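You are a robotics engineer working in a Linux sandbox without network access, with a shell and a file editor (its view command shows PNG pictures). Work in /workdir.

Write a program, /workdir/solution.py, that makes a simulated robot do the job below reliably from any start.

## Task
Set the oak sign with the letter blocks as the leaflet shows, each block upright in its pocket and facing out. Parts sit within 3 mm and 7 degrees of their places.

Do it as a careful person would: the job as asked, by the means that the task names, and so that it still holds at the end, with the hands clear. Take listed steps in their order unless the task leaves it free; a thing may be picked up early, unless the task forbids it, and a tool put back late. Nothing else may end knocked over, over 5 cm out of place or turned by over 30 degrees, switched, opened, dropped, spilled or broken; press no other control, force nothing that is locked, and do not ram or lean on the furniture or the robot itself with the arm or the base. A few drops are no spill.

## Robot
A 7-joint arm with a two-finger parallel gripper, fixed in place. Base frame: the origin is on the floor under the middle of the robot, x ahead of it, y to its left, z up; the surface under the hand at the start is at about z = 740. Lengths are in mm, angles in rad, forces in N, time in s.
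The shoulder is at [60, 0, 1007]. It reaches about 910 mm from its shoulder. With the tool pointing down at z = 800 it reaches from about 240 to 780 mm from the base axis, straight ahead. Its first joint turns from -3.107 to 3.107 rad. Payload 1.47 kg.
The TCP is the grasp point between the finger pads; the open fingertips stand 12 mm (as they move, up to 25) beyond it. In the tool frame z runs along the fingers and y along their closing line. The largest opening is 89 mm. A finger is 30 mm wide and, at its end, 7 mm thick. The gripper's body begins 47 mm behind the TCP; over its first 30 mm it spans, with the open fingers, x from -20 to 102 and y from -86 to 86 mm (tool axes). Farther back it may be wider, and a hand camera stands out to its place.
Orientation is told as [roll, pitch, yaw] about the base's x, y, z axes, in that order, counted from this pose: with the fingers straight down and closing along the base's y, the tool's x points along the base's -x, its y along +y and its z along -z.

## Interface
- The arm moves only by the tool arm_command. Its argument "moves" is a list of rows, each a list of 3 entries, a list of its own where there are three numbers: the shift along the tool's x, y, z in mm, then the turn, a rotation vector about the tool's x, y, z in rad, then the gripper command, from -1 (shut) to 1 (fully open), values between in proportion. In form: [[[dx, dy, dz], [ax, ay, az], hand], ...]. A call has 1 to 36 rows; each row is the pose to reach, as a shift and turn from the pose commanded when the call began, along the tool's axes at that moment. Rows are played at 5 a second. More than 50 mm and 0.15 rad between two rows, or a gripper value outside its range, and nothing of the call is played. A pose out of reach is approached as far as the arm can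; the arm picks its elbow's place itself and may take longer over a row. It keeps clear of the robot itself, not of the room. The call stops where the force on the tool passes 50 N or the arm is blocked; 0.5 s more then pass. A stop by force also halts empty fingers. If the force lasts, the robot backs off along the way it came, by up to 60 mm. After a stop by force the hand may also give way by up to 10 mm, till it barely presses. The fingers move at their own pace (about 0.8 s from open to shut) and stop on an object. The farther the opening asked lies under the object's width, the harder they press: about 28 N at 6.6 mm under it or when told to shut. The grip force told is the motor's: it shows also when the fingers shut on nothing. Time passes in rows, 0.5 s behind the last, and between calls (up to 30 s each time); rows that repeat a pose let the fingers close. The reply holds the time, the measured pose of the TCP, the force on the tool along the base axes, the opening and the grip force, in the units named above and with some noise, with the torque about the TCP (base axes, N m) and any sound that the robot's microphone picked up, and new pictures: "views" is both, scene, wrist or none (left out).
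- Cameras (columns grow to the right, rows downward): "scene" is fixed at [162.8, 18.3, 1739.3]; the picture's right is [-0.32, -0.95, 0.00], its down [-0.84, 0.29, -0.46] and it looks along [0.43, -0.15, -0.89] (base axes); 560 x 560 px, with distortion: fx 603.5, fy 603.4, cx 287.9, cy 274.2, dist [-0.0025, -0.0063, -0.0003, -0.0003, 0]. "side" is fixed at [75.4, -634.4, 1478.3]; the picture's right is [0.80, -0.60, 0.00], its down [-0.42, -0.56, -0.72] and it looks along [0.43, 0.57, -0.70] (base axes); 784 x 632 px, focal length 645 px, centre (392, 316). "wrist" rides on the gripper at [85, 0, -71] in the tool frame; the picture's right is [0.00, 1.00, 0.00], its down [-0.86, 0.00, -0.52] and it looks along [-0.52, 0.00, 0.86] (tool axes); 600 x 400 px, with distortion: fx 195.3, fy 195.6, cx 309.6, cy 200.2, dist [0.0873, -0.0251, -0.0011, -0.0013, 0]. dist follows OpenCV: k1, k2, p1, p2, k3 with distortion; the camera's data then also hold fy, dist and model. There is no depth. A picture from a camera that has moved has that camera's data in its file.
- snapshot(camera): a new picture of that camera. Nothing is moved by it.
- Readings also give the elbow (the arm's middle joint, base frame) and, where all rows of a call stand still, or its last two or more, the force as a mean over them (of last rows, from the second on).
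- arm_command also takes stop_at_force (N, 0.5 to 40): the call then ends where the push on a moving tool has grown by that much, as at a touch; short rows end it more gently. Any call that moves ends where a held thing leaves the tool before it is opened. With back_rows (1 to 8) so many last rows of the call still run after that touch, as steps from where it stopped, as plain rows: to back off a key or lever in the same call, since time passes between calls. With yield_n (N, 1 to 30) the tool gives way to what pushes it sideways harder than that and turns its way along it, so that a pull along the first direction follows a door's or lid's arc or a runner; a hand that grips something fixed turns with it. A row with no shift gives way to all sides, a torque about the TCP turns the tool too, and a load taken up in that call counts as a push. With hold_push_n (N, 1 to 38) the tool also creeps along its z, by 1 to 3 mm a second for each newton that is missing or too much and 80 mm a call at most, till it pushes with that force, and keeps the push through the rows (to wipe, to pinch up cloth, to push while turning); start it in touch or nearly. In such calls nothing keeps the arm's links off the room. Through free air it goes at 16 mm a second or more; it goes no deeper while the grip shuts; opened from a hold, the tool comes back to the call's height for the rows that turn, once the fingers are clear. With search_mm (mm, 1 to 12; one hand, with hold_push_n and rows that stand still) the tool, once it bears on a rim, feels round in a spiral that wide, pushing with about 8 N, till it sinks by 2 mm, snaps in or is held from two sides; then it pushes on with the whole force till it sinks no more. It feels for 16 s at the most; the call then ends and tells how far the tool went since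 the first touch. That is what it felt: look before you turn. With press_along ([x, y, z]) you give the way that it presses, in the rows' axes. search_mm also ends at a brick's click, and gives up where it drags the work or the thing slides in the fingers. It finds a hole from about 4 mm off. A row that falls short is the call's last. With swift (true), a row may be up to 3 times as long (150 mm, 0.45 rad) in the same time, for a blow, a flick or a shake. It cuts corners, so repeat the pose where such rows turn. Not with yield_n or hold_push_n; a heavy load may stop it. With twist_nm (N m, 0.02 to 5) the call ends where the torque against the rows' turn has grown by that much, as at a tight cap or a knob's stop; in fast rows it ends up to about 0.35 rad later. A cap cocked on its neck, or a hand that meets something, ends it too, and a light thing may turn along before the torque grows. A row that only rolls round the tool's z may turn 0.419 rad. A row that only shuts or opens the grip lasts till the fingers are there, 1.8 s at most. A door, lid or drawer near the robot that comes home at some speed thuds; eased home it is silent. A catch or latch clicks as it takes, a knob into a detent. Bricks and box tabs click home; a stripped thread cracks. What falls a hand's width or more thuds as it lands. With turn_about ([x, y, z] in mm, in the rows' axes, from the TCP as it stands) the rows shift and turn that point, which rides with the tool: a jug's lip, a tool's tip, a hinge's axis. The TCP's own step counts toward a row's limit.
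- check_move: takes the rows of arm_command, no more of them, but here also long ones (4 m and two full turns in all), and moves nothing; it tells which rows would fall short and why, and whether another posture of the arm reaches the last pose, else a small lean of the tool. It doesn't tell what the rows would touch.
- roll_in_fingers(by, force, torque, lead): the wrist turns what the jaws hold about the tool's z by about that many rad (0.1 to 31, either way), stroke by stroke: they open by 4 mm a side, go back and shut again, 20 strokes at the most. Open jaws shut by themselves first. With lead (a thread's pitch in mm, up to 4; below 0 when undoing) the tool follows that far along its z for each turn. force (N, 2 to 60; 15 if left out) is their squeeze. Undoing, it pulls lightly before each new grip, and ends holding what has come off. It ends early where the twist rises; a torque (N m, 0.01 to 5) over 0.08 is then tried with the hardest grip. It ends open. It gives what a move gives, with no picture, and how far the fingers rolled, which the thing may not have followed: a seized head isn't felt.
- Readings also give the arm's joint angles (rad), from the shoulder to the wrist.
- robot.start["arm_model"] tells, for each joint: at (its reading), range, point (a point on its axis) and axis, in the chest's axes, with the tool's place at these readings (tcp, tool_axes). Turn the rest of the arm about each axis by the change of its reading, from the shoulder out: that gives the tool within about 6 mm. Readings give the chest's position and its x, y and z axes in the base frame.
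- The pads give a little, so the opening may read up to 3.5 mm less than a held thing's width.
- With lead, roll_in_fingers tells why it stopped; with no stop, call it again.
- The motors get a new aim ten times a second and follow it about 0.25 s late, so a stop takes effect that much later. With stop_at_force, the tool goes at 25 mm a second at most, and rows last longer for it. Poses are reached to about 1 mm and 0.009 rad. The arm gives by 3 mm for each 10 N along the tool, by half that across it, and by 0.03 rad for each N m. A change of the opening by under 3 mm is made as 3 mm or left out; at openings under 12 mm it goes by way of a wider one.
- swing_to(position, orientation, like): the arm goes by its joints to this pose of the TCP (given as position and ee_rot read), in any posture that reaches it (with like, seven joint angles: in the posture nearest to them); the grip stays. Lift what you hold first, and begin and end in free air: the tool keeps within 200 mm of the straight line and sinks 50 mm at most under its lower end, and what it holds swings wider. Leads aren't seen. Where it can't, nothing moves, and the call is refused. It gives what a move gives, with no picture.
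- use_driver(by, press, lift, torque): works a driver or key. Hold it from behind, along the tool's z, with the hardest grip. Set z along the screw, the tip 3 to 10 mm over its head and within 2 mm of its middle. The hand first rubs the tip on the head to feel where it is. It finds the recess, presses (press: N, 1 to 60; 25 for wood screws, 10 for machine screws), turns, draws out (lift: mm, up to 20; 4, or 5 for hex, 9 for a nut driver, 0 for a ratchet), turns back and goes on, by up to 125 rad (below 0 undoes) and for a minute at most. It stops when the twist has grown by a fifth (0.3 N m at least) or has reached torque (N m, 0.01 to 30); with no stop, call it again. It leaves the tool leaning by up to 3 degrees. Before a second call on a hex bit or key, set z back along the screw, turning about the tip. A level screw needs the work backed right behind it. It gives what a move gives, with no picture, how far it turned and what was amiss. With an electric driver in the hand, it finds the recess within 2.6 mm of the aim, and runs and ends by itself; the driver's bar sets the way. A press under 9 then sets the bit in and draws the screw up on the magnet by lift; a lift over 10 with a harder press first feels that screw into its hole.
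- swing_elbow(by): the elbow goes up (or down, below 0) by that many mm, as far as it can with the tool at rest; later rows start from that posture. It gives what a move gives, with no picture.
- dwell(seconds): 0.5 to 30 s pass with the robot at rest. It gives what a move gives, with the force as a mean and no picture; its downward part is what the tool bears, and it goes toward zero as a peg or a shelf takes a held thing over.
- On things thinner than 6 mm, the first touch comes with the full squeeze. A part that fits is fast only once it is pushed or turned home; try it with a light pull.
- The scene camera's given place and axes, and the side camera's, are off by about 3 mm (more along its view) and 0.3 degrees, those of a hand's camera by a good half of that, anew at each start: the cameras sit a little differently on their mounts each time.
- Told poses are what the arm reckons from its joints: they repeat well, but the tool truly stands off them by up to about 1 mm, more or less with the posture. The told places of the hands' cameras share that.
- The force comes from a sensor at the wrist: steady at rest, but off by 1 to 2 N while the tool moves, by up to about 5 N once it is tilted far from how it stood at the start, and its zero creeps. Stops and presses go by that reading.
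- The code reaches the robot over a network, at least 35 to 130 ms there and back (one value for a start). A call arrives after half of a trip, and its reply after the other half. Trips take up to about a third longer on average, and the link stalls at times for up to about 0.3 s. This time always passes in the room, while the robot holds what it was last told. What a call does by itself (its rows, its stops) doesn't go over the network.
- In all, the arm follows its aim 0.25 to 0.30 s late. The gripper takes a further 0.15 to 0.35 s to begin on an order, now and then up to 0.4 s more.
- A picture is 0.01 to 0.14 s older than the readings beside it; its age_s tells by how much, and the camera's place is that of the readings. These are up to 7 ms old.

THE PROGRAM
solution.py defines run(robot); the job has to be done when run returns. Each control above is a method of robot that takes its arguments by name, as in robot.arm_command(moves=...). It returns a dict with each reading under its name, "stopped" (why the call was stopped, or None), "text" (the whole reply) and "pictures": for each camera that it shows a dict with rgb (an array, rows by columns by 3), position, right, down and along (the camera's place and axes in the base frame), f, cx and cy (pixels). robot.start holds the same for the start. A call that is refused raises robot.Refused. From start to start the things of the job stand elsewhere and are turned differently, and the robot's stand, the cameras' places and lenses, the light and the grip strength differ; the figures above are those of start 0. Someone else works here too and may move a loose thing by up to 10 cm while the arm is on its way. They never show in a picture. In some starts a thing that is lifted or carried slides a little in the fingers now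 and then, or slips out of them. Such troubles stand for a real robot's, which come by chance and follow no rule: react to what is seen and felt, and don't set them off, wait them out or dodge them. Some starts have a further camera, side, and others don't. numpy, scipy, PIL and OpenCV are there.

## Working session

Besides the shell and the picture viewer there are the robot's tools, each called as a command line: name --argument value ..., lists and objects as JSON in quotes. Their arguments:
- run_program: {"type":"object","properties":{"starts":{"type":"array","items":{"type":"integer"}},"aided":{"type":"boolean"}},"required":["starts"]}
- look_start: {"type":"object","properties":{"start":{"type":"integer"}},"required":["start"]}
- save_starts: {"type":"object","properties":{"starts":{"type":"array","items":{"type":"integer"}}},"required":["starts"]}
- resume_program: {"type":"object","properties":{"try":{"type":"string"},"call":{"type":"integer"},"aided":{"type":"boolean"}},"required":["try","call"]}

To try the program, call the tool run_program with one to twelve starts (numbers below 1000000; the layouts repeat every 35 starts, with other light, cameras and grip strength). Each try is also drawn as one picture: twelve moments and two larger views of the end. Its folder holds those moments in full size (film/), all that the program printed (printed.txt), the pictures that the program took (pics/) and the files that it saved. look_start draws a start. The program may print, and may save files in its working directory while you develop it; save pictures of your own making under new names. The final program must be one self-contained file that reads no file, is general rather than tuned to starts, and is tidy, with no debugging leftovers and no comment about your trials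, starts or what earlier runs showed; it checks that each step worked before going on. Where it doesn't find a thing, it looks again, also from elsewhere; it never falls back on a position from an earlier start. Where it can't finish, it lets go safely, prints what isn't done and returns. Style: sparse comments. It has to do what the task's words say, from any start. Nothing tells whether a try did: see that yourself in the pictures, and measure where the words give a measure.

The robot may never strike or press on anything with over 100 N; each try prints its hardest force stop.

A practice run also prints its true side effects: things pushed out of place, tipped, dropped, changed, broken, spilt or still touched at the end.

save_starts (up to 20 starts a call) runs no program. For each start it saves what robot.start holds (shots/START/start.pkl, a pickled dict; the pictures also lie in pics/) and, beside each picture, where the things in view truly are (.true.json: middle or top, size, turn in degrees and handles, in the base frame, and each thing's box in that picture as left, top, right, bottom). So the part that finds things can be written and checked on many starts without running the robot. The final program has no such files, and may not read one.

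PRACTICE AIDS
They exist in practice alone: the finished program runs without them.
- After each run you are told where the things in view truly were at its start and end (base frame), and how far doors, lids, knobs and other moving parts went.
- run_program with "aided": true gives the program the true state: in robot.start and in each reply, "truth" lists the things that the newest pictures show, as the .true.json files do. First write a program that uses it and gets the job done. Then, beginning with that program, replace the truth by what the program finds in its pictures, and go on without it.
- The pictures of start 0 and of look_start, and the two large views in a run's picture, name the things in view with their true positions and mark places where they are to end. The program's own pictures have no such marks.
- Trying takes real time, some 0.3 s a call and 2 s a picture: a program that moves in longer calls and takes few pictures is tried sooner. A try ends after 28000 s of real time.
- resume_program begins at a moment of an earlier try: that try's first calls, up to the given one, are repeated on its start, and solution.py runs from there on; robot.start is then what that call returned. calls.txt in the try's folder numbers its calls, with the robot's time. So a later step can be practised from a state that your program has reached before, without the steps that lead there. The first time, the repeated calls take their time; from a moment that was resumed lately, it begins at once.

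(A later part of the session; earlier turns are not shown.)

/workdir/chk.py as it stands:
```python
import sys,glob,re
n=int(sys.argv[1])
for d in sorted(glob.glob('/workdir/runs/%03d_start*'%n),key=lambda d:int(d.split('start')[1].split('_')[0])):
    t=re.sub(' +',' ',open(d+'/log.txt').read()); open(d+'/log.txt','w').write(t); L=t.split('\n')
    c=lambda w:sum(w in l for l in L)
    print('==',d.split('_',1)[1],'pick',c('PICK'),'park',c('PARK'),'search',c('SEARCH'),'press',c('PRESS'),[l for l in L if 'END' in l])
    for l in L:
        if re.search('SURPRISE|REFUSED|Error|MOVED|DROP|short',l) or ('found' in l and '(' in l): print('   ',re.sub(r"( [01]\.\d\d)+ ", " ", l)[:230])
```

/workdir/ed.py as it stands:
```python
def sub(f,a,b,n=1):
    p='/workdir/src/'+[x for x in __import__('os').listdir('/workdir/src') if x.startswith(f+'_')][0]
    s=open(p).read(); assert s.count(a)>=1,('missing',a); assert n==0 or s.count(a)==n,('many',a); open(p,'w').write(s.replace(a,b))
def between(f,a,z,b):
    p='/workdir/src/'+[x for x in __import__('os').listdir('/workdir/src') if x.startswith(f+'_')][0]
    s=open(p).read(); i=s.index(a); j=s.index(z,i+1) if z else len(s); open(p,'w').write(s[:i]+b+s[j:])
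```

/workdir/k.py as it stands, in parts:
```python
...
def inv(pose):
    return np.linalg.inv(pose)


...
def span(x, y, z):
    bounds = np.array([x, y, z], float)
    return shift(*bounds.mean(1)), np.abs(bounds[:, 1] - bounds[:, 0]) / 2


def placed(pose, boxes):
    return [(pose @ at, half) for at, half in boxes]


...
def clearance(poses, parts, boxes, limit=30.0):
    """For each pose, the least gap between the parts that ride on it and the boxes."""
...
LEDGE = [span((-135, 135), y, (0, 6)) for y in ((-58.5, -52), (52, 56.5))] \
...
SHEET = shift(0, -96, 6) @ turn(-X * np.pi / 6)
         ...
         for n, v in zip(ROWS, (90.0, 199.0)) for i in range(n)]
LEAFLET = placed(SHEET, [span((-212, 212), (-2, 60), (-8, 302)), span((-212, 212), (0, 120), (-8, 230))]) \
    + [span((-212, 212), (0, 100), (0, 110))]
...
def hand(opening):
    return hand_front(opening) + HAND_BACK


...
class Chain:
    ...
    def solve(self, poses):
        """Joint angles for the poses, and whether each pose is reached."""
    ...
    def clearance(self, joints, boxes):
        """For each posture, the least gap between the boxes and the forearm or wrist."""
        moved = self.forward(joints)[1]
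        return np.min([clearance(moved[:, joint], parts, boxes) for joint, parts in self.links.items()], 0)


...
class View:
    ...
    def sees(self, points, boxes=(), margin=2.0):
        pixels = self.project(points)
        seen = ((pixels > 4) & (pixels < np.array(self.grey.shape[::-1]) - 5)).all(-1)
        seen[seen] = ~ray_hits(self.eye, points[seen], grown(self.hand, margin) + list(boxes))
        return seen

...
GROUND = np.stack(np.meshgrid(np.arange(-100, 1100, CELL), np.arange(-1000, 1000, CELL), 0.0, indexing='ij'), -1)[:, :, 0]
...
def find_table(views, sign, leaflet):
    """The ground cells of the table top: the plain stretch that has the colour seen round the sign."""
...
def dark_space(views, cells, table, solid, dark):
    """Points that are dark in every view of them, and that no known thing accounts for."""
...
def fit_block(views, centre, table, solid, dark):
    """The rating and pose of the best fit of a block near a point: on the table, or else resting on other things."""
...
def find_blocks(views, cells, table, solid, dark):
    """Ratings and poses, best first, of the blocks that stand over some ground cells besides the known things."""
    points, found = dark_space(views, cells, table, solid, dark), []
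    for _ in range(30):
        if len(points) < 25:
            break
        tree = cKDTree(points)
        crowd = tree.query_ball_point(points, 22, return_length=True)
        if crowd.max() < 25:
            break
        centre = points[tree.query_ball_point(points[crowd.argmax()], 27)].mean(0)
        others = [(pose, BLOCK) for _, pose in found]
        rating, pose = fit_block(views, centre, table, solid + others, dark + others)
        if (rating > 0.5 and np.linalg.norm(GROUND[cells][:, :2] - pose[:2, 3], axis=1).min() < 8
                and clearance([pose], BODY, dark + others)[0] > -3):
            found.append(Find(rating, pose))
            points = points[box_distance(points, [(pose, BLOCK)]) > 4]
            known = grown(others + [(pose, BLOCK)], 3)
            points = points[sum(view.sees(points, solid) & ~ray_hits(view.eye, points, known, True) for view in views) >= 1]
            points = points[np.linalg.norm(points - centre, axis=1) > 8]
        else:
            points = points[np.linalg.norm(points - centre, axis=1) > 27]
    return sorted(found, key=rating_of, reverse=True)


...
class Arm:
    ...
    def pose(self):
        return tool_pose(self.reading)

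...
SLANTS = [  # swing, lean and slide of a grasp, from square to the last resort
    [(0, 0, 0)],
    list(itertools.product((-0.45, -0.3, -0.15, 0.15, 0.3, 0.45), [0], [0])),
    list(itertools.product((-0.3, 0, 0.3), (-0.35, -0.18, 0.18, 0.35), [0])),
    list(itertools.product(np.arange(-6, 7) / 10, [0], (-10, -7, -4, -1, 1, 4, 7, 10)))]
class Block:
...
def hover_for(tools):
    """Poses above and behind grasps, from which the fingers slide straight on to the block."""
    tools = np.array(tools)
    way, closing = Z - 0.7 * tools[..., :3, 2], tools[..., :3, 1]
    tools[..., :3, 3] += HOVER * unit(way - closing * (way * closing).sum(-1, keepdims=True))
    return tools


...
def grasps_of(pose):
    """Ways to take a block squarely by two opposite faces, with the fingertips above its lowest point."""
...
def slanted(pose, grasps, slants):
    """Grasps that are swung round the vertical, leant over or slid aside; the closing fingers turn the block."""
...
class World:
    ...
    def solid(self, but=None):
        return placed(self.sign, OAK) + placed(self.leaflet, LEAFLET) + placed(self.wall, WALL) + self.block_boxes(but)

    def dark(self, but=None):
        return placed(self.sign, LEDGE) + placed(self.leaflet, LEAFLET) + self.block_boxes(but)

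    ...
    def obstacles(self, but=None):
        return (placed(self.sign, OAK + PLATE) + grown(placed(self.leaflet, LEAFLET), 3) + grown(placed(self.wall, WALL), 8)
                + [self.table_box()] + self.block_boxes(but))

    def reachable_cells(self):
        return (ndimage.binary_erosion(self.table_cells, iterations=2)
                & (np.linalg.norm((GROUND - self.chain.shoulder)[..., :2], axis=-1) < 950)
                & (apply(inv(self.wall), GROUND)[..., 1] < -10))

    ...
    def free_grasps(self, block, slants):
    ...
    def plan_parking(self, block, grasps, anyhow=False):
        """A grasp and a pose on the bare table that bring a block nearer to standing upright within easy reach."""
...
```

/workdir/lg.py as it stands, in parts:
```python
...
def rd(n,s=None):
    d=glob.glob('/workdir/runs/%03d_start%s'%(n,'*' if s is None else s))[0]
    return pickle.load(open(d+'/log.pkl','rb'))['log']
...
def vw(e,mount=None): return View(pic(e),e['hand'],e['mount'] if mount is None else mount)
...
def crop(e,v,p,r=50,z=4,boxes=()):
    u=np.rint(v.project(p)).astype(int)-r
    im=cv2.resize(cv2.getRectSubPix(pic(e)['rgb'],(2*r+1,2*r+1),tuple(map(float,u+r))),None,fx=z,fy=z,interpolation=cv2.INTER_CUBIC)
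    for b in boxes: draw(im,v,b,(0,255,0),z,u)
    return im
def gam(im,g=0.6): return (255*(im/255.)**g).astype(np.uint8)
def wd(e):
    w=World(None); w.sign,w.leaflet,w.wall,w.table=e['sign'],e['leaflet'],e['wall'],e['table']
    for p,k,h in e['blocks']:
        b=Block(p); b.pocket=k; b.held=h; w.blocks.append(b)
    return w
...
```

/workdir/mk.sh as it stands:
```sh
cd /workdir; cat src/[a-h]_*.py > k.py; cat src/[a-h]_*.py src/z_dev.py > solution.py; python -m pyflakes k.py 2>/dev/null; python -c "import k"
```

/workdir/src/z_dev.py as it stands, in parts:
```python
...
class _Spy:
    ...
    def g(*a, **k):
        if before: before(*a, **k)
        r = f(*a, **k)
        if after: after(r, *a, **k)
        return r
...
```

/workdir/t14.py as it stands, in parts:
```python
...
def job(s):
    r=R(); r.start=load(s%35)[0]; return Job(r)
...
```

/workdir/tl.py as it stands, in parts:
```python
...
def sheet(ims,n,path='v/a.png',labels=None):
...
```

run_program --starts '[5,6,12,13,17,22]' --aided true

```text
start 5: the program ran to its end; ended at 1496 s after 834 calls; force stops 0; side effects: none; picture: runs/013_start5/film.png
truly, at the start (base frame, mm): oak sign base middle [619.0, 41.0, 777.0], turned -80.0 degrees; letter block middle [470.0, -102.0, 763.0], turned -98.0 degrees; letter block middle [466.0, 114.0, 763.0], turned 25.0 degrees; letter block middle [653.0, 298.0, 763.0], turned 123.0 degrees; letter block middle [398.0, 41.0, 763.0], turned 147.0 degrees; letter block middle [501.0, 489.0, 763.0], turned 177.0 degrees; letter block middle [558.0, -326.0, 763.0], turned 87.0 degrees; letter block middle [562.0, 244.0, 763.0], turned 20.0 degrees; letter block middle [756.0, -175.0, 763.0], turned 145.0 degrees;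 letter block middle [483.0, 278.0, 763.0], turned -86.0 degrees; letter block middle [456.0, -304.0, 763.0], turned -126.0 degrees; letter block middle [681.0, -220.0, 763.0], turned 106.0 degrees
truly, at the end (base frame, mm): oak sign base middle [619.0, 41.0, 777.0], turned -80.0 degrees; letter block middle [636.0, 144.0, 827.0], turned -79.0 degrees; letter block middle [643.0, 105.0, 827.0], turned -79.0 degrees; letter block middle [658.0, 28.0, 827.0], turned -79.0 degrees; letter block middle [650.0, 66.0, 827.0], turned -79.0 degrees; letter block middle [665.0, -10.0, 827.0], turned -80.0 degrees; letter block middle [672.0, -49.0, 827.0], turned -80.0 degrees; letter block middle [571.0, 111.0, 783.0], turned -79.0 degrees; letter block middle [578.0, 73.0, 783.0], turned -79.0 degrees; letter block middle [585.0, 34.0, 783.0], turned -80.0 degrees; letter block middle [593.0, -4.0, 783.0], turned -79.0 degrees; letter block middle [599.0, -42.0, 783.0], turned -80.0 degrees
Looking again: a block slipped out of the fingers
Looking again: a block slipped out of the fingers
Looking again: a block slipped out of the fingers
Looking again: a block slipped out of the fingers
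Looking again: a block slipped out of the fingers

start 6: the program ran to its end; ended at 1297 s after 737 calls; force stops 0; side effects: none; picture: runs/013_start6/film.png
truly, at the start (base frame, mm): oak sign base middle [639.0, -30.0, 777.0], turned -85.0 degrees; letter block middle [552.0, -221.0, 763.0], turned -142.0 degrees; letter block middle [820.0, 234.0, 763.0], turned 0.0 degrees; letter block middle [525.0, 12.0, 763.0], turned 85.0 degrees; letter block middle [378.0, -112.0, 763.0], turned 48.0 degrees; letter block middle [610.0, 184.0, 763.0], turned 117.0 degrees; letter block middle [749.0, -148.0, 763.0], turned 121.0 degrees; letter block middle [751.0, 139.0, 763.0], turned 165.0 degrees; letter block middle [760.0, -312.0, 763.0], turned 23.0 degrees; letter block middle [466.0, -34.0, 763.0], turned 45.0 degrees; letter block middle [546.0, -310.0, 763.0], turned 148.0 degrees; letter block middle [491.0, -160.0, 763.0], turned -66.0 degrees
truly, at the end (base frame, mm): oak sign base middle [639.0, -31.0, 777.0], turned -86.0 degrees; letter block middle [667.0, 69.0, 827.0], turned -86.0 degrees; letter block middle [670.0, 31.0, 827.0], turned -86.0 degrees; letter block middle [676.0, -48.0, 827.0], turned -86.0 degrees; letter block middle [673.0, -9.0, 827.0], turned -86.0 degrees; letter block middle [679.0, -86.0, 827.0], turned -86.0 degrees; letter block middle [682.0, -125.0, 827.0], turned -86.0 degrees; letter block middle [599.0, 45.0, 783.0], turned -86.0 degrees; letter block middle [602.0, 5.0, 783.0], turned -86.0 degrees; letter block middle [605.0, -34.0, 783.0], turned -86.0 degrees; letter block middle [608.0, -72.0, 783.0], turned -86.0 degrees; letter block middle [610.0, -111.0, 783.0], turned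 -85.0 degrees
Looking again: a block slipped out of the fingers
Looking again: a block slipped out of the fingers
Looking again: a block slipped out of the fingers

start 12: the program ran to its end; ended at 1613 s after 891 calls; force stops 0; side effects: none; picture: runs/013_start12/film.png
truly, at the start (base frame, mm): oak sign base middle [613.0, 226.0, 777.0], turned -94.0 degrees; letter block middle [446.0, -72.0, 763.0], turned -177.0 degrees; letter block middle [691.0, 424.0, 763.0], turned 167.0 degrees; letter block middle [536.0, 485.0, 763.0], turned 147.0 degrees; letter block middle [692.0, -8.0, 763.0], turned -131.0 degrees; letter block middle [399.0, 268.0, 763.0], turned -97.0 degrees; letter block middle [574.0, 1.0, 763.0], turned 85.0 degrees; letter block middle [603.0, 393.0, 763.0], turned 165.0 degrees; letter block middle [630.0, -136.0, 763.0], turned 142.0 degrees; letter block middle [499.0, 307.0, 763.0], turned 50.0 degrees; letter block middle [561.0, -108.0, 763.0], turned 47.0 degrees; letter block middle [586.0, -224.0, 763.0], turned 5.0 degrees
truly, at the end (base frame, mm): oak sign base middle [612.0, 226.0, 777.0], turned -94.0 degrees; letter block middle [656.0, 321.0, 827.0], turned -94.0 degrees; letter block middle [652.0, 282.0, 827.0], turned -94.0 degrees; letter block middle [647.0, 204.0, 827.0], turned -94.0 degrees; letter block middle [650.0, 243.0, 827.0], turned -94.0 degrees; letter block middle [644.0, 166.0, 827.0], turned -94.0 degrees; letter block middle [641.0, 126.0, 827.0], turned -95.0 degrees; letter block middle [585.0, 307.0, 783.0], turned -94.0 degrees; letter block middle [581.0, 268.0, 783.0], turned -94.0 degrees; letter block middle [579.0, 228.0, 783.0], turned -94.0 degrees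; letter block middle [576.0, 190.0, 783.0], turned -94.0 degrees; letter block middle [573.0, 151.0, 783.0], turned -94.0 degrees
Looking again: a block slipped out of the fingers
Looking again: a block is not where it was
Looking again: a block slipped out of the fingers
Looking again: a block is not where it was
Looking again: a block slipped out of the fingers
Looking again: a block is not where it was

start 13: the program ran to its end; ended at 1570 s after 886 calls; force stops 0; side effects: none; picture: runs/013_start13/film.png
truly, at the start (base frame, mm): oak sign base middle [689.0, -29.0, 777.0], turned 113.0 degrees; letter block middle [679.0, -353.0, 763.0], turned -110.0 degrees; letter block middle [673.0, 208.0, 763.0], turned 1.0 degrees; letter block middle [452.0, 88.0, 763.0], turned 9.0 degrees; letter block middle [681.0, -435.0, 763.0], turned 84.0 degrees; letter block middle [419.0, 139.0, 763.0], turned -58.0 degrees; letter block middle [469.0, -61.0, 763.0], turned 82.0 degrees; letter block middle [748.0, 257.0, 763.0], turned -76.0 degrees; letter block middle [570.0, -334.0, 763.0], turned -140.0 degrees; letter block middle [488.0, 18.0, 763.0], turned 79.0 degrees; letter block middle [639.0, -491.0, 763.0], turned -4.0 degrees; letter block middle [544.0, -145.0, 763.0], turned -34.0 degrees
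truly, at the end (base frame, mm): oak sign base middle [689.0, -29.0, 777.0], turned 113.0 degrees; letter block middle [694.0, -133.0, 827.0], turned 113.0 degrees; letter block middle [678.0, -97.0, 827.0], turned 113.0 degrees; letter block middle [663.0, -61.0, 827.0], turned 113.0 degrees; letter block middle [649.0, -25.0, 827.0], turned 113.0 degrees; letter block middle [633.0, 11.0, 827.0], turned 113.0 degrees; letter block middle [618.0, 47.0, 827.0], turned 112.0 degrees; letter block middle [751.0, -88.0, 783.0], turned 113.0 degrees; letter block middle [736.0, -52.0, 783.0], turned 113.0 degrees; letter block middle [720.0, -15.0, 783.0], turned 113.0 degrees; letter block middle [705.0, 20.0, 783.0], turned 113.0 degrees; letter block middle [691.0, 56.0, 783.0], turned 113.0 degrees
Looking again: a block slipped out of the fingers
Looking again: a block would not go into its pocket
Looking again: a block slipped out of the fingers
Looking again: a block is not where it was
Looking again: a block slipped out of the fingers
Looking again: a block is not where it was

start 17: the program ran to its end; ended at 2041 s after 1063 calls; force stops 0; side effects: none; picture: runs/013_start17/film.png
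truly, at the start (base frame, mm): oak sign base middle [646.0, 11.0, 777.0], turned -91.0 degrees; letter block middle [508.0, -133.0, 763.0], turned 38.0 degrees; letter block middle [430.0, 75.0, 763.0], turned 23.0 degrees; letter block middle [317.0, 287.0, 763.0], turned 48.0 degrees; letter block middle [442.0, -157.0, 763.0], turned -35.0 degrees; letter block middle [540.0, 416.0, 763.0], turned -142.0 degrees; letter block middle [543.0, -266.0, 763.0], turned -114.0 degrees; letter block middle [481.0, 340.0, 763.0], turned 71.0 degrees; letter block middle [783.0, -284.0, 763.0], turned -134.0 degrees; letter block middle [567.0, 372.0, 763.0], turned 177.0 degrees; letter block middle [542.0, 13.0, 763.0], turned 57.0 degrees; letter block middle [673.0, -192.0, 763.0], turned 113.0 degrees
truly, at the end (base frame, mm): oak sign base middle [646.0, 11.0, 777.0], turned -91.0 degrees; letter block middle [684.0, 108.0, 827.0], turned -91.0 degrees; letter block middle [729.0, 92.0, 749.0], turned -92.0 degrees; letter block middle [682.0, 29.0, 827.0], turned -90.0 degrees; letter block middle [682.0, -10.0, 827.0], turned -91.0 degrees; letter block middle [681.0, -48.0, 827.0], turned -91.0 degrees; letter block middle [680.0, -88.0, 827.0], turned -91.0 degrees; letter block middle [613.0, 89.0, 783.0], turned -91.0 degrees; letter block middle [725.0, -132.0, 749.0], turned -8.0 degrees; letter block middle [611.0, 11.0, 783.0], turned -91.0 degrees; letter block middle [612.0, -28.0, 783.0], turned -91.0 degrees; letter block middle [610.0, -67.0, 783.0], turned -91.0 degrees; leaflet middle [848.0, 91.0, 873.0], turned -92.0 degrees
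Looking again: a block slipped out of the fingers
Looking again: a block slipped out of the fingers
Looking again: a block is not where it was
Looking again: a block slipped out of the fingers
Not done: pocket 2 from the left in the front row lacks its block.
Not done: pocket 2 from the left in the back row lacks its block.

start 22: the program ran to its end; ended at 1562 s after 848 calls; force stops 0; side effects: none; picture: runs/013_start22/film.png
truly, at the start (base frame, mm): oak sign base middle [574.0, -51.0, 777.0], turned 152.0 degrees; letter block middle [561.0, -223.0, 763.0], turned -56.0 degrees; letter block middle [697.0, 276.0, 763.0], turned -11.0 degrees; letter block middle [564.0, 302.0, 763.0], turned 53.0 degrees; letter block middle [701.0, -245.0, 763.0], turned -2.0 degrees; letter block middle [538.0, 104.0, 763.0], turned 81.0 degrees; letter block middle [698.0, -323.0, 763.0], turned 71.0 degrees; letter block middle [558.0, 163.0, 763.0], turned 38.0 degrees; letter block middle [490.0, -392.0, 763.0], turned -95.0 degrees; letter block middle [649.0, 114.0, 763.0], turned -158.0 degrees; letter block middle [789.0, -358.0, 763.0], turned 163.0 degrees; letter block middle [632.0, -332.0, 763.0], turned -180.0 degrees
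truly, at the end (base frame, mm): oak sign base middle [573.0, -51.0, 777.0], turned 152.0 degrees; letter block middle [643.0, -128.0, 827.0], turned 153.0 degrees; letter block middle [608.0, -109.0, 827.0], turned 152.0 degrees; letter block middle [573.0, -91.0, 827.0], turned 152.0 degrees; letter block middle [539.0, -73.0, 827.0], turned 152.0 degrees; letter block middle [504.0, -55.0, 827.0], turned 152.0 degrees; letter block middle [470.0, -37.0, 827.0], turned 152.0 degrees; letter block middle [657.0, -57.0, 783.0], turned 153.0 degrees; letter block middle [624.0, -39.0, 783.0], turned 152.0 degrees; letter block middle [589.0, -20.0, 783.0], turned 152.0 degrees; letter block middle [555.0, -3.0, 783.0], turned 153.0 degrees; letter block middle [519.0, 16.0, 783.0], turned 152.0 degrees
Looking again: a block slipped out of the fingers
Looking again: a block slipped out of the fingers
Looking again: a block slipped out of the fingers
Looking again: a block slipped out of the fingers
```

```bash
cd /workdir && python chk.py 13 | cut -c1-190
```

```text
== start5 pick 21 park 5 search 0 press 1 ['1496 c834 END cpu 248.12']
     360 c191 DROP (108.9 -4.2 114.0 y5.6 z1.00) [111. -3. 43.] y4 t0
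     360 c191 SURPRISE a block slipped out of the fingers
     402 c226 found 0.82(634.3 -68.9 783.9 y-74.5 z1.00)ERR [-1.7 0.1 0.9] 1 t0
     450 c246 found 0.82(634.7 -69.2 783.4 y104.6 z-1.00)ERR [-1.3 -0.2 0.4] 180 t0
     638 c363 DROP (-22.9 6.8 114.0 y1.2 z1.00) [-23. 8. 43.] y0 t0
     638 c363 SURPRISE a block slipped out of the fingers
     681 c398 found 0.84(622.1 63.2 783.6 y99.4 z1.00)ERR [ 0.1 -0.8 0.6] 179 t0
     736 c419 found 0.78(621.4 63.4 783.7 y100.8 z1.00)ERR [-0.6 -0.6 0.7] -179 t0
     834 c457 SURPRISE a block slipped out of the fingers
     924 c510 SURPRISE a block slipped out of the fingers
    1091 c607 DROP (98.5 -41.9 149.1 y50.8 z1.00) [391. -49. 9.] y104 t90
    1091 c607 SURPRISE a block slipped out of the fingers
    1132 c642 found 0.97(641.7 -352.4 749.7 y24.5 z0.00)ERR [-1.3 0.6 0.7] -1 t90
== start6 pick 21 park 7 search 2 press 0 ['1297 c737 END cpu 131.27']
     321 c171 DROP (14.3 3.7 114.0 y-32.5 z1.00) [43. -5. 34.] y261 t87
     321 c171 SURPRISE a block slipped out of the fingers
     363 c206 found 0.86(640.9 -72.6 775.5 y-2.9 z0.02)ERR [1.9 0.4 0.5] -179 t87
     402 c226 found 0.84(639.8 -72.6 776.3 y-4.2 z0.06)ERR [0.8 0.4 1.3] 180 t87
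     692 c389 DROP (14.9 -49.4 114.0 y11.9 z1.00) [ 50. -136. 8.] y31 t90
     692 c389 SURPRISE a block slipped out of the fingers
     732 c424 found 0.97(509.0 -91.1 749.4 y126.3 z0.00)ERR [ 0. -0.1 0.4] -180 t90
     979 c556 DROP (48.3 -49.6 149.1 y-23.2 z1.00) [ 3. -112. 8.] y241 t90
     979 c556 SURPRISE a block slipped out of the fingers
    1020 c591 found 0.98(528.5 -42.2 749.7 y156.5 z0.00)ERR [-0.5 -0.2 0.7] 0 t90
== start12 pick 24 park 7 search 2 press 0 ['1613 c891 END cpu 265.15']
     345 c183 DROP (128.2 -19.8 114.0 y16.2 z1.00) [218. 24. 9.] y-73 t90
     345 c183 SURPRISE a block slipped out of the fingers
     392 c219 found 0.99(620.9 5.6 749.3 y12.1 z0.00)ERR [-0.1 -0.4 0.3] -180 t90
     436 c233 SURPRISE a block is not where it was
     852 c475 DROP (5.2 -0.1 114.0 y-9.9 z1.00) [ 5. -1. 43.] y-10 t0
     852 c475 SURPRISE a block slipped out of the fingers
     892 c510 found 0.77(613.9 220.0 783.2 y75.0 z1.00)ERR [ 0.9 -1. 0.2] -180 t0
     936 c530 found 0.74(613.6 219.9 783.6 y-104.5 z1.00)ERR [ 0.6 -1.1 0.6] 1 t0
     973 c535 SURPRISE a block is not where it was
    1258 c693 DROP (-22.9 6.8 149.5 y1.2 z1.00) [-24. 6. 42.] y1 t0
    1258 c693 SURPRISE a block slipped out of the fingers
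    1302 c729 found 0.80(622.2 248.4 783.5 y-93.9 z-1.00)ERR [ 0.2 -0.6 0.5] -1 t0
    1347 c749 found 0.79(622.1 248.4 783.6 y-93.6 z1.00)ERR [ 0.1 -0.6 0.6] -1 t0
    1384 c754 SURPRISE a block is not where it was
== start13 pick 22 park 6 search 1 press 1 ['1570 c886 END cpu 263.72']
     346 c183 DROP (-88.8 31.2 114.0 y24.5 z1.00) [-93. 36. 99.] y22 t17
     346 c183 SURPRISE a block slipped out of the fingers
     388 c218 found 0.72(691.8 -124.0 837.3 y132.8 z1.00)ERR [-1.2 0. -0.7] -0 t0
     438 c240 found 0.79(692.3 -123.3 837.2 y133.1 z1.00)ERR [-0.7 0.7 -0.8] 0 t0
     600 c328 SURPRISE a block would not go into its pocket
     695 c390 DROP (8.7 15.8 114.0 y59.4 z1.00) [35. -0. 30.] y-269 t90
     695 c390 SURPRISE a block slipped out of the fingers
     735 c425 found 0.72(671.1 2.7 770.4 y-159.6 z-0.05)ERR [-2.9 -0.3 1.4] -3 t90
     789 c446 found 0.65(673.4 3.3 769.1 y23.2 z0.00)ERR [-0.6 0.3 0.1] -180 t90
     840 c458 SURPRISE a block is not where it was
    1190 c663 DROP (57.7 -22.5 149.3 y36.4 z1.00) [ 16. -10. 45.] y0 t24
    1190 c663 SURPRISE a block slipped out of the fingers
    1234 c699 found 0.75(691.8 -12.1 783.0 y110.9 z0.97)ERR [ 1.8 -1.1 -1. ] -2 t24
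    1292 c720 found 0.91(689.3 -11.5 783.6 y113.2 z0.92)ERR [-0.7 -0.5 -0.4] 0 t24
    1336 c732 SURPRISE a block is not where it was
== start17 pick 17 park 4 search 2 press 0 ['2041 c1063 END cpu 748.77']
     58 c41 found 0.77(540.0 417.0 763.5 y39.3 z1.00)ERR [-0. 1. 0.5] -179 t0
     346 c188 DROP (52.0 34.3 114.0 y-13.1 z1.00) [56. 40. 96.] y-8 t19
     346 c188 SURPRISE a block slipped out of the fingers
     390 c224 found 0.54(731.2 -72.4 766.0 y-99.9 z0.97)ERR [3.2 2.6 3. ] -2 t180
     444 c244 found 0.57(728.6 -74.8 763.5 y81.0 z1.00)ERR [0.6 0.2 0.5] 179 t180
     505 c266 found 0.63(728.6 -74.6 763.6 y82.3 z1.00)ERR [0.6 0.4 0.6] -180 t180
     674 c357 found 0.94(728.9 -74.2 764.4 y82.1 z-1.00)ERR [0.9 0.8 1.4] -180 t180
     859 c453 DROP (-45.9 54.1 148.9 y35.2 z1.00) [-82. 80. 9.] y-1 t90
     859 c453 SURPRISE a block slipped out of the fingers
    1351 c689 SURPRISE a block is not where it was
    1793 c917 DROP (72.2 46.5 150.6 y90.9 z1.00) [-82. 80. 7.] y-1 t90 [142. 79. 7.] y82 t90
    1793 c917 SURPRISE a block slipped out of the fingers
== start22 pick 23 park 8 search 3 press 0 ['1562 c848 END cpu 175.06']
     319 c161 DROP (-107.5 -9.7 114.0 y-14.1 z1.00) [-109. -10. 45.] y16 t31
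     319 c161 SURPRISE a block slipped out of the fingers
     363 c196 found 0.74(674.9 -94.3 783.2 y169.4 z-0.86)ERR [-0.1 -0.3 -0.8] 1 t31
     403 c216 found 0.75(675.0 -94.1 783.7 y168.5 z-0.86)ERR [-0. -0.1 -0.3] 0 t31
     488 c256 SURPRISE a block slipped out of the fingers
     530 c291 found 0.58(543.7 -35.7 772.8 y158.1 z-0.97)ERR [ 5.7 -0.7 -4.2] -85 t90
     575 c312 found 0.67(538.6 -35.7 776.9 y-12.3 z-0.01)ERR [ 0.6 -0.7 -0.1] 105 t90
     835 c454 DROP (-118.3 -44.0 114.0 y23.4 z1.00) [-117. -44. 55.] y24 t0
     835 c454 SURPRISE a block slipped out of the fingers
     878 c489 found 0.98(697.2 -67.4 793.3 y-3.2 z1.00)ERR [ 0.2 -0.4 -0.7] 180 t0
     920 c510 found 0.96(696.9 -67.2 793.6 y176.5 z1.00)ERR [-0.1 -0.2 -0.4] -1 t0
    1205 c642 DROP (115.5 5.7 149.1 y-44.7 z1.00) [ 126. -102. 9.] y-290 t90 [ 83. -143. 23.] y-105 t0
    1205 c642 SURPRISE a block slipped out of the fingers
    1249 c677 found 0.94(509.8 97.1 748.2 y42.4 z0.00)ERR [ 0.8 0.1 -0.8] -180 t90
```

```bash
cd /workdir && awk '$1>=859 && $1<=1420' runs/013_start17/log.txt | grep -v find_sign | cut -c1-170; cat > t25.py <<'E'
from t14 import *
L=[e for e in rd(13,17) if e['call']>918]
print([(e['tag'][:2],e['call']) for e in L])
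ims=[]
p=np.array([727,-20,749.])
for e in L[:11]+L[-4:]:
    v=vw(e); ims.append(gam(crop(e,v,p,150,1.2),0.6))
sheet(ims,5)
E
python t25.py
```

```text
 859 c453 DROP (-45.9 54.1 148.9 y35.2 z1.00) [-82. 80. 9.] y-1 t90
 859 c453 SURPRISE a block slipped out of the fingers
 901 c488 found
 901 c488 blocks 10
 959 c508 found
 959 c508 blocks 10
1068 c578 found
1068 c578 blocks 10
1129 c599 found
1129 c599 blocks 10
1129 c599 PICK F (443.0 -157.8 762.6 y-35.9 z1.00) w 18.00 32.00 cost 0.27 tilt 0.00 [ 0. 0. 21.]
1166 c604 fit confirm [120] sup 0.94 52 [-0.27 0.65 0.56 0. 0. 0.28] ERR [ 1.2 -0.1 0.2] -1 t0
1169 c606 fit confirm [121] sup 0.91 54 [ 0.39 -0.05 0.4 0. 0. 0.4 ] ERR [ 1.4 -0.4 0.6] -0 t0
1170 c607 closed 18.00
1171 c608 SET 8
1179 c613 fit set_in [122] sup 1.00 132 [ 0.32 0.37 -0.41 0. 0. 0.04] ERR [ 1.5 -0.2 -36.8] 0 t0
1179 c613 fit measure_hold [122] sup 0.46 13 [ 1.06 -0. 0.07 0. -0.03 -0. ] ERR [ 0.8 -0.9 0.8] 0 t0
1184 c615 stopped stopped in row 10: the force on the tool changed b [682.6 -9.8 848.2] [-0.4 0. 0.4]
1186 c615 release at (682.6 -9.4 827.6 y-90.8 z1.00) ERR [0.6 0.6 0.6] 0 t0 [-0.4 0. 0.4]
1189 c618 set done True
1189 c618 PICK F (317.6 287.7 762.4 y47.9 z1.00) w 18.00 32.00 cost 0.27 tilt 0.00 [ 0. 0. 21.]
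1202 c624 fit confirm [124] sup 0.88 52 [0.21 0.3 0.38 0. 0. 0.1 ] ERR [ 0.5 1. -0.2] -0 t0
1205 c626 fit confirm [125] sup 0.87 54 [ 0.27 -0.04 0.25 0. 0. 0.03] ERR [0.7 1.2 0.1] 0 t0
1206 c627 closed 18.00
1208 c628 SET 7
1220 c634 fit set_in [126] sup 0.97 89 [-0.33 0.16 0.17 0. 0. -0.06] ERR [ 1.7 0.1 -36.6] 0 t0
1220 c634 fit measure_hold [126] sup 0.53 15 [ 0.06 0.09 0.35 -0. -0. 0. ] ERR [ 0.6 -0.1 0.4] 0 t0
1225 c636 stopped stopped in row 6: the force on the tool changed by [683.3 30.4 857. ] [-0.4 0.2 0.2]
1226 c637 stopped stopped in row 3: it sank and bears again, or is h [681.7 29.5 848.4] [-0.3 0.4 0.5]
1234 c637 SEARCH [ 0.94 1.57 8.6 1.43 -0.41 -0.63]
1234 c637 release at (682.2 29.1 827.5 y-90.1 z1.00) ERR [1.2 0.1 0.5] -0 t1 [-0.3 0.4 0.5]
1237 c640 set done True
1237 c640 PICK I (540.1 417.4 762.9 y-141.7 z1.00) w 18.00 32.00 cost 0.27 tilt 0.00 [ 0. 0. 21.]
1250 c646 fit confirm [128] sup 0.90 52 [ 0.01 0.07 0.38 0. 0. -0.37] ERR [0.1 1.3 0.3] -0 t0
1253 c648 fit confirm [129] sup 0.89 54 [-0.17 0.07 0.24 0. 0. -0.05] ERR [0.3 1.4 0.6] -0 t0
1254 c649 closed 18.00
1256 c650 SET 9
1264 c655 fit set_in [130] sup 0.96 69 [ 0.17 -0.12 0.11 0. 0. -0.24] ERR [ 1.6 -0.1 -36.5] -0 t0
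1264 c655 fit measure_hold [130] sup 1.00 24 [ 0.8 -0.23 -4.19 0. -0.09 -0. ] ERR [ 0.6 0.3 -0.1] -0 t0
1268 c657 stopped stopped in row 6: the force on the tool changed by [682.1 -48. 861.1] [-0.3 0.1 0.1]
1288 c658 SEARCH [-0.13 -1.82 8.6 -1.49 0.3 -0.57]
1288 c658 release at (680.8 -48.4 827.3 y-90.5 z1.00) ERR [ 0.8 -0.4 0.3] 1 t1 [ 0.7 -0.3 7.9]
1291 c661 set done True
1291 c661 PICK N (544.0 -265.8 762.9 y-113.8 z1.00) w 18.00 32.00 cost 0.27 tilt 0.00 [-0. 0. 21.]
1298 c666 fit confirm [132] sup 0.90 52 [ 0.28 -0.44 0.18 0. 0. 0.2 ] ERR [0.5 0.1 0.1] 0 t0
1301 c668 fit confirm [133] sup 0.87 54 [-0.34 0.04 0.26 0. 0. 0.26] ERR [0.6 0.4 0.3] 1 t0
1302 c669 closed 18.00
1304 c670 SET 10
1310 c675 fit set_in [134] sup 0.87 39 [ 0.33 -0.14 0.02 0. 0. -0.04] ERR [ 1.4 -0.4 -36.5] -0 t0
1310 c675 fit measure_hold [134] sup 1.00 23 [ 0.11 -0.3 -2.52 0. -0.05 0. ] ERR [ 0.6 -0.5 0.8] -0 t0
1315 c677 stopped stopped in row 11: the force on the tool changed b [681. -88.3 850.8] [-0.6 0.1 0.5]
1317 c677 release at (680.7 -87.8 827.7 y-91.2 z1.00) ERR [0.7 0.2 0.7] -0 t0 [-0.6 0.1 0.5]
1320 c680 set done True
1320 c680 PICK ? (728.8 -74.3 763.6 y82.3 z-1.00) w 34.00 60.00 cost 3.37 tilt 1.16 [ 0.41 1.49 -32.52]
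1348 c687 fit confirm [136] sup 0.00 0 [-0. 0. 0. 0. 0. 0.] ERR [0.8 0.7 0.6] -180 t180
1348 c687 fit confirm [136] sup 0.00 0 [-0. 0. 0. 0. 0. 0.] ERR [0.8 0.7 0.6] -180 t180
1351 c689 fit confirm [137] sup 0.00 0 [-0. 0. 0. 0. 0. 0.] ERR [0.8 0.7 0.6] -180 t180
1351 c689 fit confirm [137] sup 0.00 0 [-0. 0. 0. 0. 0. 0.] ERR [0.8 0.7 0.6] -180 t180
1351 c689 SURPRISE a block is not where it was
1400 c726 found
1400 c726 blocks 10
[('sw', 922), ('sw', 927), ('sw', 932), ('sw', 937), ('sw', 942), ('sw', 947), ('sw', 952), ('lo', 957), ('lo', 962), ('lo', 967), ('lo', 972), ('sw', 977), ('sw', 982), ('sw', 987), ('sw', 992), ('sw', 997), ('sw', 1002), ('sw', 1007), ('sw', 1012), ('sw', 1017), ('sw', 1022), ('sw', 1027), ('sw', 1032), ('sw', 1037), ('sw', 1042), ('lo', 1048), ('lo', 1053), ('lo', 1058), ('lo', 1063)]
```

View /workdir/v/a.png

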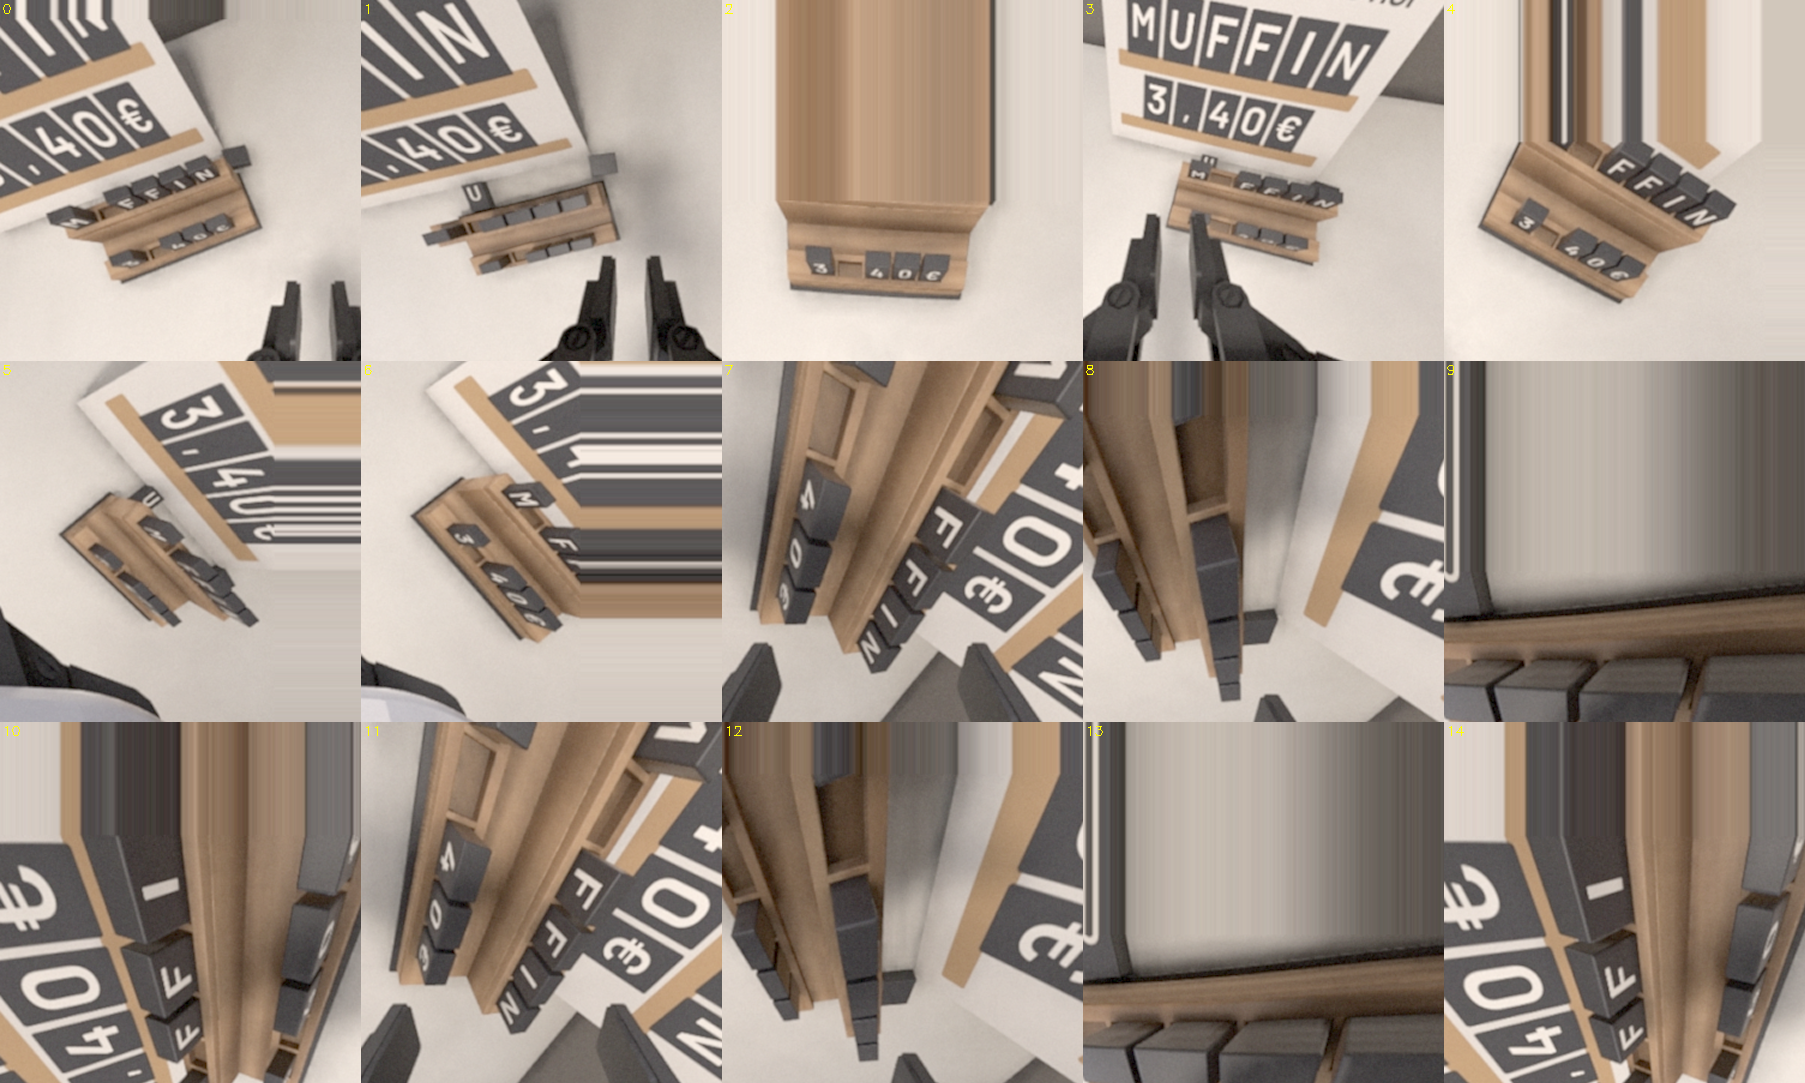

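```bash
cd /workdir && cat > t25.py <<'E'
from t14 import *
LL=rd(13,17); j=job(17)
for c0,ms in ((189,(7,11)),(454,(7,11,25)),(918,(7,11,25))):
  for m in ms:
    L=[e for e in LL if e['call']>c0][:m]
    if m==25: L=L[11:]
    views=[vw(e) for e in L]; j.world=w=wd(L[-1]); w.chain=j.arm.chain
    w.table_cells=find_table(views,w.sign,w.leaflet)
    ps=[np.array(t['centre']) for t in L[-1]['truth'] if 'block' in t['name'] and t['centre'][0]>700 and abs(t['centre'][1])<150]
    w.blocks=[b for b in w.blocks if min(np.linalg.norm(b.pose[:3,3]-p) for p in ps)>10]
    cells=w.reachable_cells()
    pts=dark_space(views,cells,w.table,w.solid(),w.dark())
    for p in ps:
        near=pts[np.linalg.norm(pts-p,axis=1)<35]
        r=fit_block(views,near.mean(0) if len(near) else p,w.table,w.solid(),w.dark())
        print(c0,m,p,'cell',np.linalg.norm(GROUND[cells][:,:2]-p[:2],axis=1).min().round(),'sees',sum(v.sees(p[None]+9*Z,w.solid())[0] for v in views),'pts',len(near),round(r[0],2),r[1] is not None and (r[1][:3,3]-p).round(),flush=True)
E
OMP_NUM_THREADS=1 python t25.py
```

```text
189 7 [728. -75. 763.] cell 2.0 sees 4 pts 69 0.51 [0. 0. 0.]
189 11 [728. -75. 763.] cell 2.0 sees 8 pts 345 0.55 [1. 0. 1.]
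454 7 [729.  92. 749.] cell 2.0 sees 2 pts 63 0.61 [0. 1. 0.]
454 7 [728. -75. 763.] cell 2.0 sees 4 pts 87 0.49 [-0.  1.  0.]
454 11 [729.  92. 749.] cell 2.0 sees 4 pts 259 0.9 [-5.  1.  0.]
454 11 [728. -75. 763.] cell 2.0 sees 5 pts 201 0.84 [1. 1. 2.]
454 25 [729.  92. 749.] cell 2.0 sees 6 pts 271 0.8 [-7.  1.  1.]
454 25 [728. -75. 763.] cell 2.0 sees 8 pts 315 0.58 [-1.  1.  0.]
918 7 [729.  92. 749.] cell 2.0 sees 2 pts 78 0.59 [1. 1. 0.]
918 7 [ 725. -132.  749.] cell 2.0 sees 2 pts 322 0.85 [1. 0. 0.]
918 11 [729.  92. 749.] cell 2.0 sees 2 pts 198 0.89 [-5.  1. -0.]
918 11 [ 725. -132.  749.] cell 2.0 sees 3 pts 360 0.89 [ 1. -0.  1.]
918 25 [729.  92. 749.] cell 2.0 sees 6 pts 255 0.89 [-6.  1.  0.]
918 25 [ 725. -132.  749.] cell 2.0 sees 5 pts 409 0.93 [ 1. -0.  0.]
```

```bash
cd /workdir && cat > e1.py <<'E'
from ed import *
between('b','LEAFLET = ','WALL =','''STAND = placed(SHEET, [span((-212, 212), (8, 120), (-8, 230))]) + [span((-212, 212), (0, 100), (0, 110))]
LEAFLET = placed(SHEET, [span((-212, 212), (-2, 60), (-8, 302))]) + STAND
LEAFLET_DARK = placed(SHEET, [span((-212, 212), (-2, 60), (50, 302))]) + STAND
''')
sub('g','placed(self.sign, LEDGE) + placed(self.leaflet, LEAFLET)','placed(self.sign, LEDGE) + placed(self.leaflet, LEAFLET_DARK)')
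sub('e','BODY, dark + others)[0] > -3','BODY, dark + others)[0] > -7')
E
python e1.py; sh mk.sh; cat >> t25.py <<'E'
        if m==25 or (m==11 and c0==189):
            b=Block(r[1]); w.blocks.append(b)
            for i,sl in enumerate(SLANTS):
                gs=w.free_grasps(b,sl); q=w.plan_parking(b,gs)
                if q: break
            print('    stage',i,len(gs),q and 'w%d/%d c%.1f'%(q[0].width,q[0].opening,q[0].cost)); w.blocks.remove(b)
E
OMP_NUM_THREADS=1 python t25.py; grep -B4 "not where it was" runs/013_start1[23]/log.txt | cut -c18-190
```

```text
189 7 [728. -75. 763.] cell 2.0 sees 4 pts 169 0.83 [1. 0. 0.]
189 11 [728. -75. 763.] cell 2.0 sees 8 pts 385 0.67 [1. 0. 1.]
    stage 1 2 w34/52 c2.6
454 7 [729.  92. 749.] cell 2.0 sees 2 pts 121 0.92 [1. 1. 0.]
454 7 [728. -75. 763.] cell 2.0 sees 4 pts 205 0.86 [1. 0. 0.]
454 11 [729.  92. 749.] cell 2.0 sees 4 pts 301 0.94 [1. 1. 0.]
454 11 [728. -75. 763.] cell 2.0 sees 5 pts 291 0.8 [1. 0. 1.]
454 25 [729.  92. 749.] cell 2.0 sees 6 pts 314 0.9 [1. 1. 1.]
    stage 3 0 None
454 25 [728. -75. 763.] cell 2.0 sees 8 pts 427 0.85 [2. 1. 0.]
    stage 1 2 w34/52 c2.5
918 7 [729.  92. 749.] cell 2.0 sees 2 pts 122 0.94 [1. 1. 0.]
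918 7 [ 725. -132.  749.] cell 2.0 sees 2 pts 355 0.87 [1. 0. 1.]
918 11 [729.  92. 749.] cell 2.0 sees 2 pts 243 0.95 [1. 1. 0.]
918 11 [ 725. -132.  749.] cell 2.0 sees 3 pts 383 0.92 [1. 0. 1.]
918 25 [729.  92. 749.] cell 2.0 sees 6 pts 308 0.93 [1. 1. 0.]
    stage 3 0 None
918 25 [ 725. -132.  749.] cell 2.0 sees 5 pts 425 0.93 [1. 0. 0.]
    stage 0 6 w34/48 c2.5
log.txt- 434 c231 fit confirm [45] sup 0.00 0 [ 0. 0. -0. 0. 0. 0.] ERR [-0.5 -0.6 0.4] -0 t90
log.txt- 434 c231 fit confirm [45] sup 0.00 0 [ 0. 0. -0. 0. 0. 0.] ERR [-0.5 -0.6 0.4] -0 t90
log.txt- 436 c233 fit confirm [46] sup 0.00 0 [ 0. 0. -0. 0. 0. 0.] ERR [-0.5 -0.6 0.4] -0 t90
log.txt- 436 c233 fit confirm [46] sup 0.00 0 [ 0. 0. -0. 0. 0. 0.] ERR [-0.5 -0.6 0.4] -0 t90
log.txt: 436 c233 SURPRISE a block is not where it was

log.txt- 936 c530 blocks 11
log.txt- 936 c530 read True (613.6 219.9 783.6 y-104.5 z1.00) 
log.txt- 936 c530 PICK ? (613.6 219.9 783.6 y-104.5 z1.00) w 34.00 52.50 cost 2.74 tilt 20.00 [ 0.61 -8.51 28.95]
log.txt- 973 c535 fit confirm [106] sup 0.18 28 [-0.38 0. 0.03 -0.01 -0.74 -0.08] ERR [ 0.7 -0.7 0.7] 0 t0
log.txt: 973 c535 SURPRISE a block is not where it was

log.txt-1347 c749 blocks 11
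log.txt-1347 c749 read True (622.1 248.4 783.6 y-93.6 z1.00) 
log.txt-1347 c749 PICK ? (622.1 248.4 783.6 y-93.6 z1.00) w 34.00 48.00 cost 1.62 tilt 0.04 [ 0. -9.78 20.62]
log.txt-1384 c754 fit confirm [149] sup 0.00 0 [-0. 0. 0. -0. -0. -0.] ERR [ 0.1 -0.6 0.6] -1 t0
log.txt:1384 c754 SURPRISE a block is not where it was

log.txt- 820 c451 read True (673.0 2.6 769.0 y23.8 z0.01) 
log.txt- 820 c451 PICK ? (673.0 2.6 769.0 y23.8 z0.01) w 46.00 60.00 cost 2.26 tilt 0.54 [ 0.37 23.65 0. ]
log.txt- 837 c456 fit confirm [89] sup 0.46 35 [-0.05 0.07 -0.13 0.22 -0.37 -0.12] ERR [-1.1 -0.3 0.1] -180 t90
log.txt- 840 c458 fit confirm [90] sup 0.00 23 [ 0. 0. 0. 0. -0. 0.] ERR [-1.1 -0.3 0.1] -180 t90
log.txt: 840 c458 SURPRISE a block is not where it was

log.txt-1323 c725 read True (688.4 -12.2 783.2 y112.0 z0.91) 
log.txt-1323 c725 PICK ? (688.4 -12.2 783.2 y112.0 z0.91) w 34.00 48.00 cost 1.59 tilt 0.67 [ 0. 9.05 20.14]
log.txt-1332 c730 fit confirm [144] sup 0.38 24 [ 0.16 -0.31 0.11 0.58 0.32 -0.23] ERR [-1.3 -1. -0.9] -1 t24
log.txt-1336 c732 fit confirm [145] sup 0.29 21 [ 0.26 0.4 0.25 -0.62 0.21 0.34] ERR [-1.7 -0.8 -0.5] -1 t24
log.txt:1336 c732 SURPRISE a block is not where it was
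```

```bash
cd /workdir && cat > t26.py <<'E'
from t14 import *
LL=rd(13,17); j=job(17)
L=[e for e in LL if e['call']>454][:11]
views=[vw(e) for e in L]; j.world=w=wd(L[-1]); w.chain=j.arm.chain
r=fit_block(views,np.array([729,92,749.]),w.table,w.solid(),w.dark()); b=Block(r[1])
gs=slanted(b.pose,[g for g in grasps_of(b.pose) if g.width==34],SLANTS[0]+[(0,0,s) for s in (-7,-4,4,7)])
tools=b.pose@np.array([g.tool for g in gs]); parts=hand(48)
G=np.array([clearance(tools,[p],w.obstacles(b)) for p in parts]).T
jt,ok=w.chain.solve(tools); lc=w.chain.clearance(jt,w.obstacles(b))
H=clearance(hover_for(tools),parts,w.obstacles(b))
for i in np.argsort(-G.min(1))[:14]:
    t=inv(w.sign)@tools[i]; print(t[:3,3].round(),t[:3,0].round(1),G[i].min().round(1),G[i].argmin(),ok[i],jt[i,6].round(2),lc[i].round(),H[i].round())
print(inv(w.sign)@w.leaflet)
E
python t26.py
```

```text
[-83.  81.  33.] [-0. -1. -0.] 4.1 5 True -2.97 30.0 14.0
[-83.  73.  33.] [-0. -1. -0.] 4.0 10 True -2.97 30.0 6.0
[-83.  74.  33.] [-0. -1. -0.] 4.0 10 True -2.97 30.0 7.0
[-83.  76.  33.] [-0. -1. -0.] 4.0 10 True -2.97 30.0 9.0
[-83.  77.  33.] [-0. -1. -0.] 4.0 10 True -2.97 30.0 10.0
[-83.  74.  33.] [-0.  -1.   0.2] 2.4 5 True -2.99 30.0 6.0
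[-83.  73.  30.] [-0.  -1.   0.2] 1.4 5 True -2.99 30.0 5.0
[-83.  69.  33.] [-0. -1. -0.] 1.4 10 True -2.97 30.0 2.0
[-83.  81.  27.] [-0. -1. -0.] 1.4 5 True -2.97 30.0 13.0
[-83.  81.  27.] [-0. -1. -0.] 1.4 5 True -2.97 30.0 13.0
[-83.  85.  33.] [-0. -1. -0.] 0.6 5 True -2.98 30.0 18.0
[-83.  77.  27.] [-0. -1. -0.] 0.6 10 True -2.97 30.0 10.0
[-83.  77.  27.] [-0. -1. -0.] 0.6 10 True -2.97 30.0 10.0
[-83.  84.  34.] [-0.  -1.  -0.2] -0.1 14 True -2.93 30.0 14.0
[[  1.     0.02   0.   -83.85]
 [ -0.02   1.     0.   200.57]
 [  0.     0.     1.    -0.17]
 [  0.     0.     0.     1.  ]]
```

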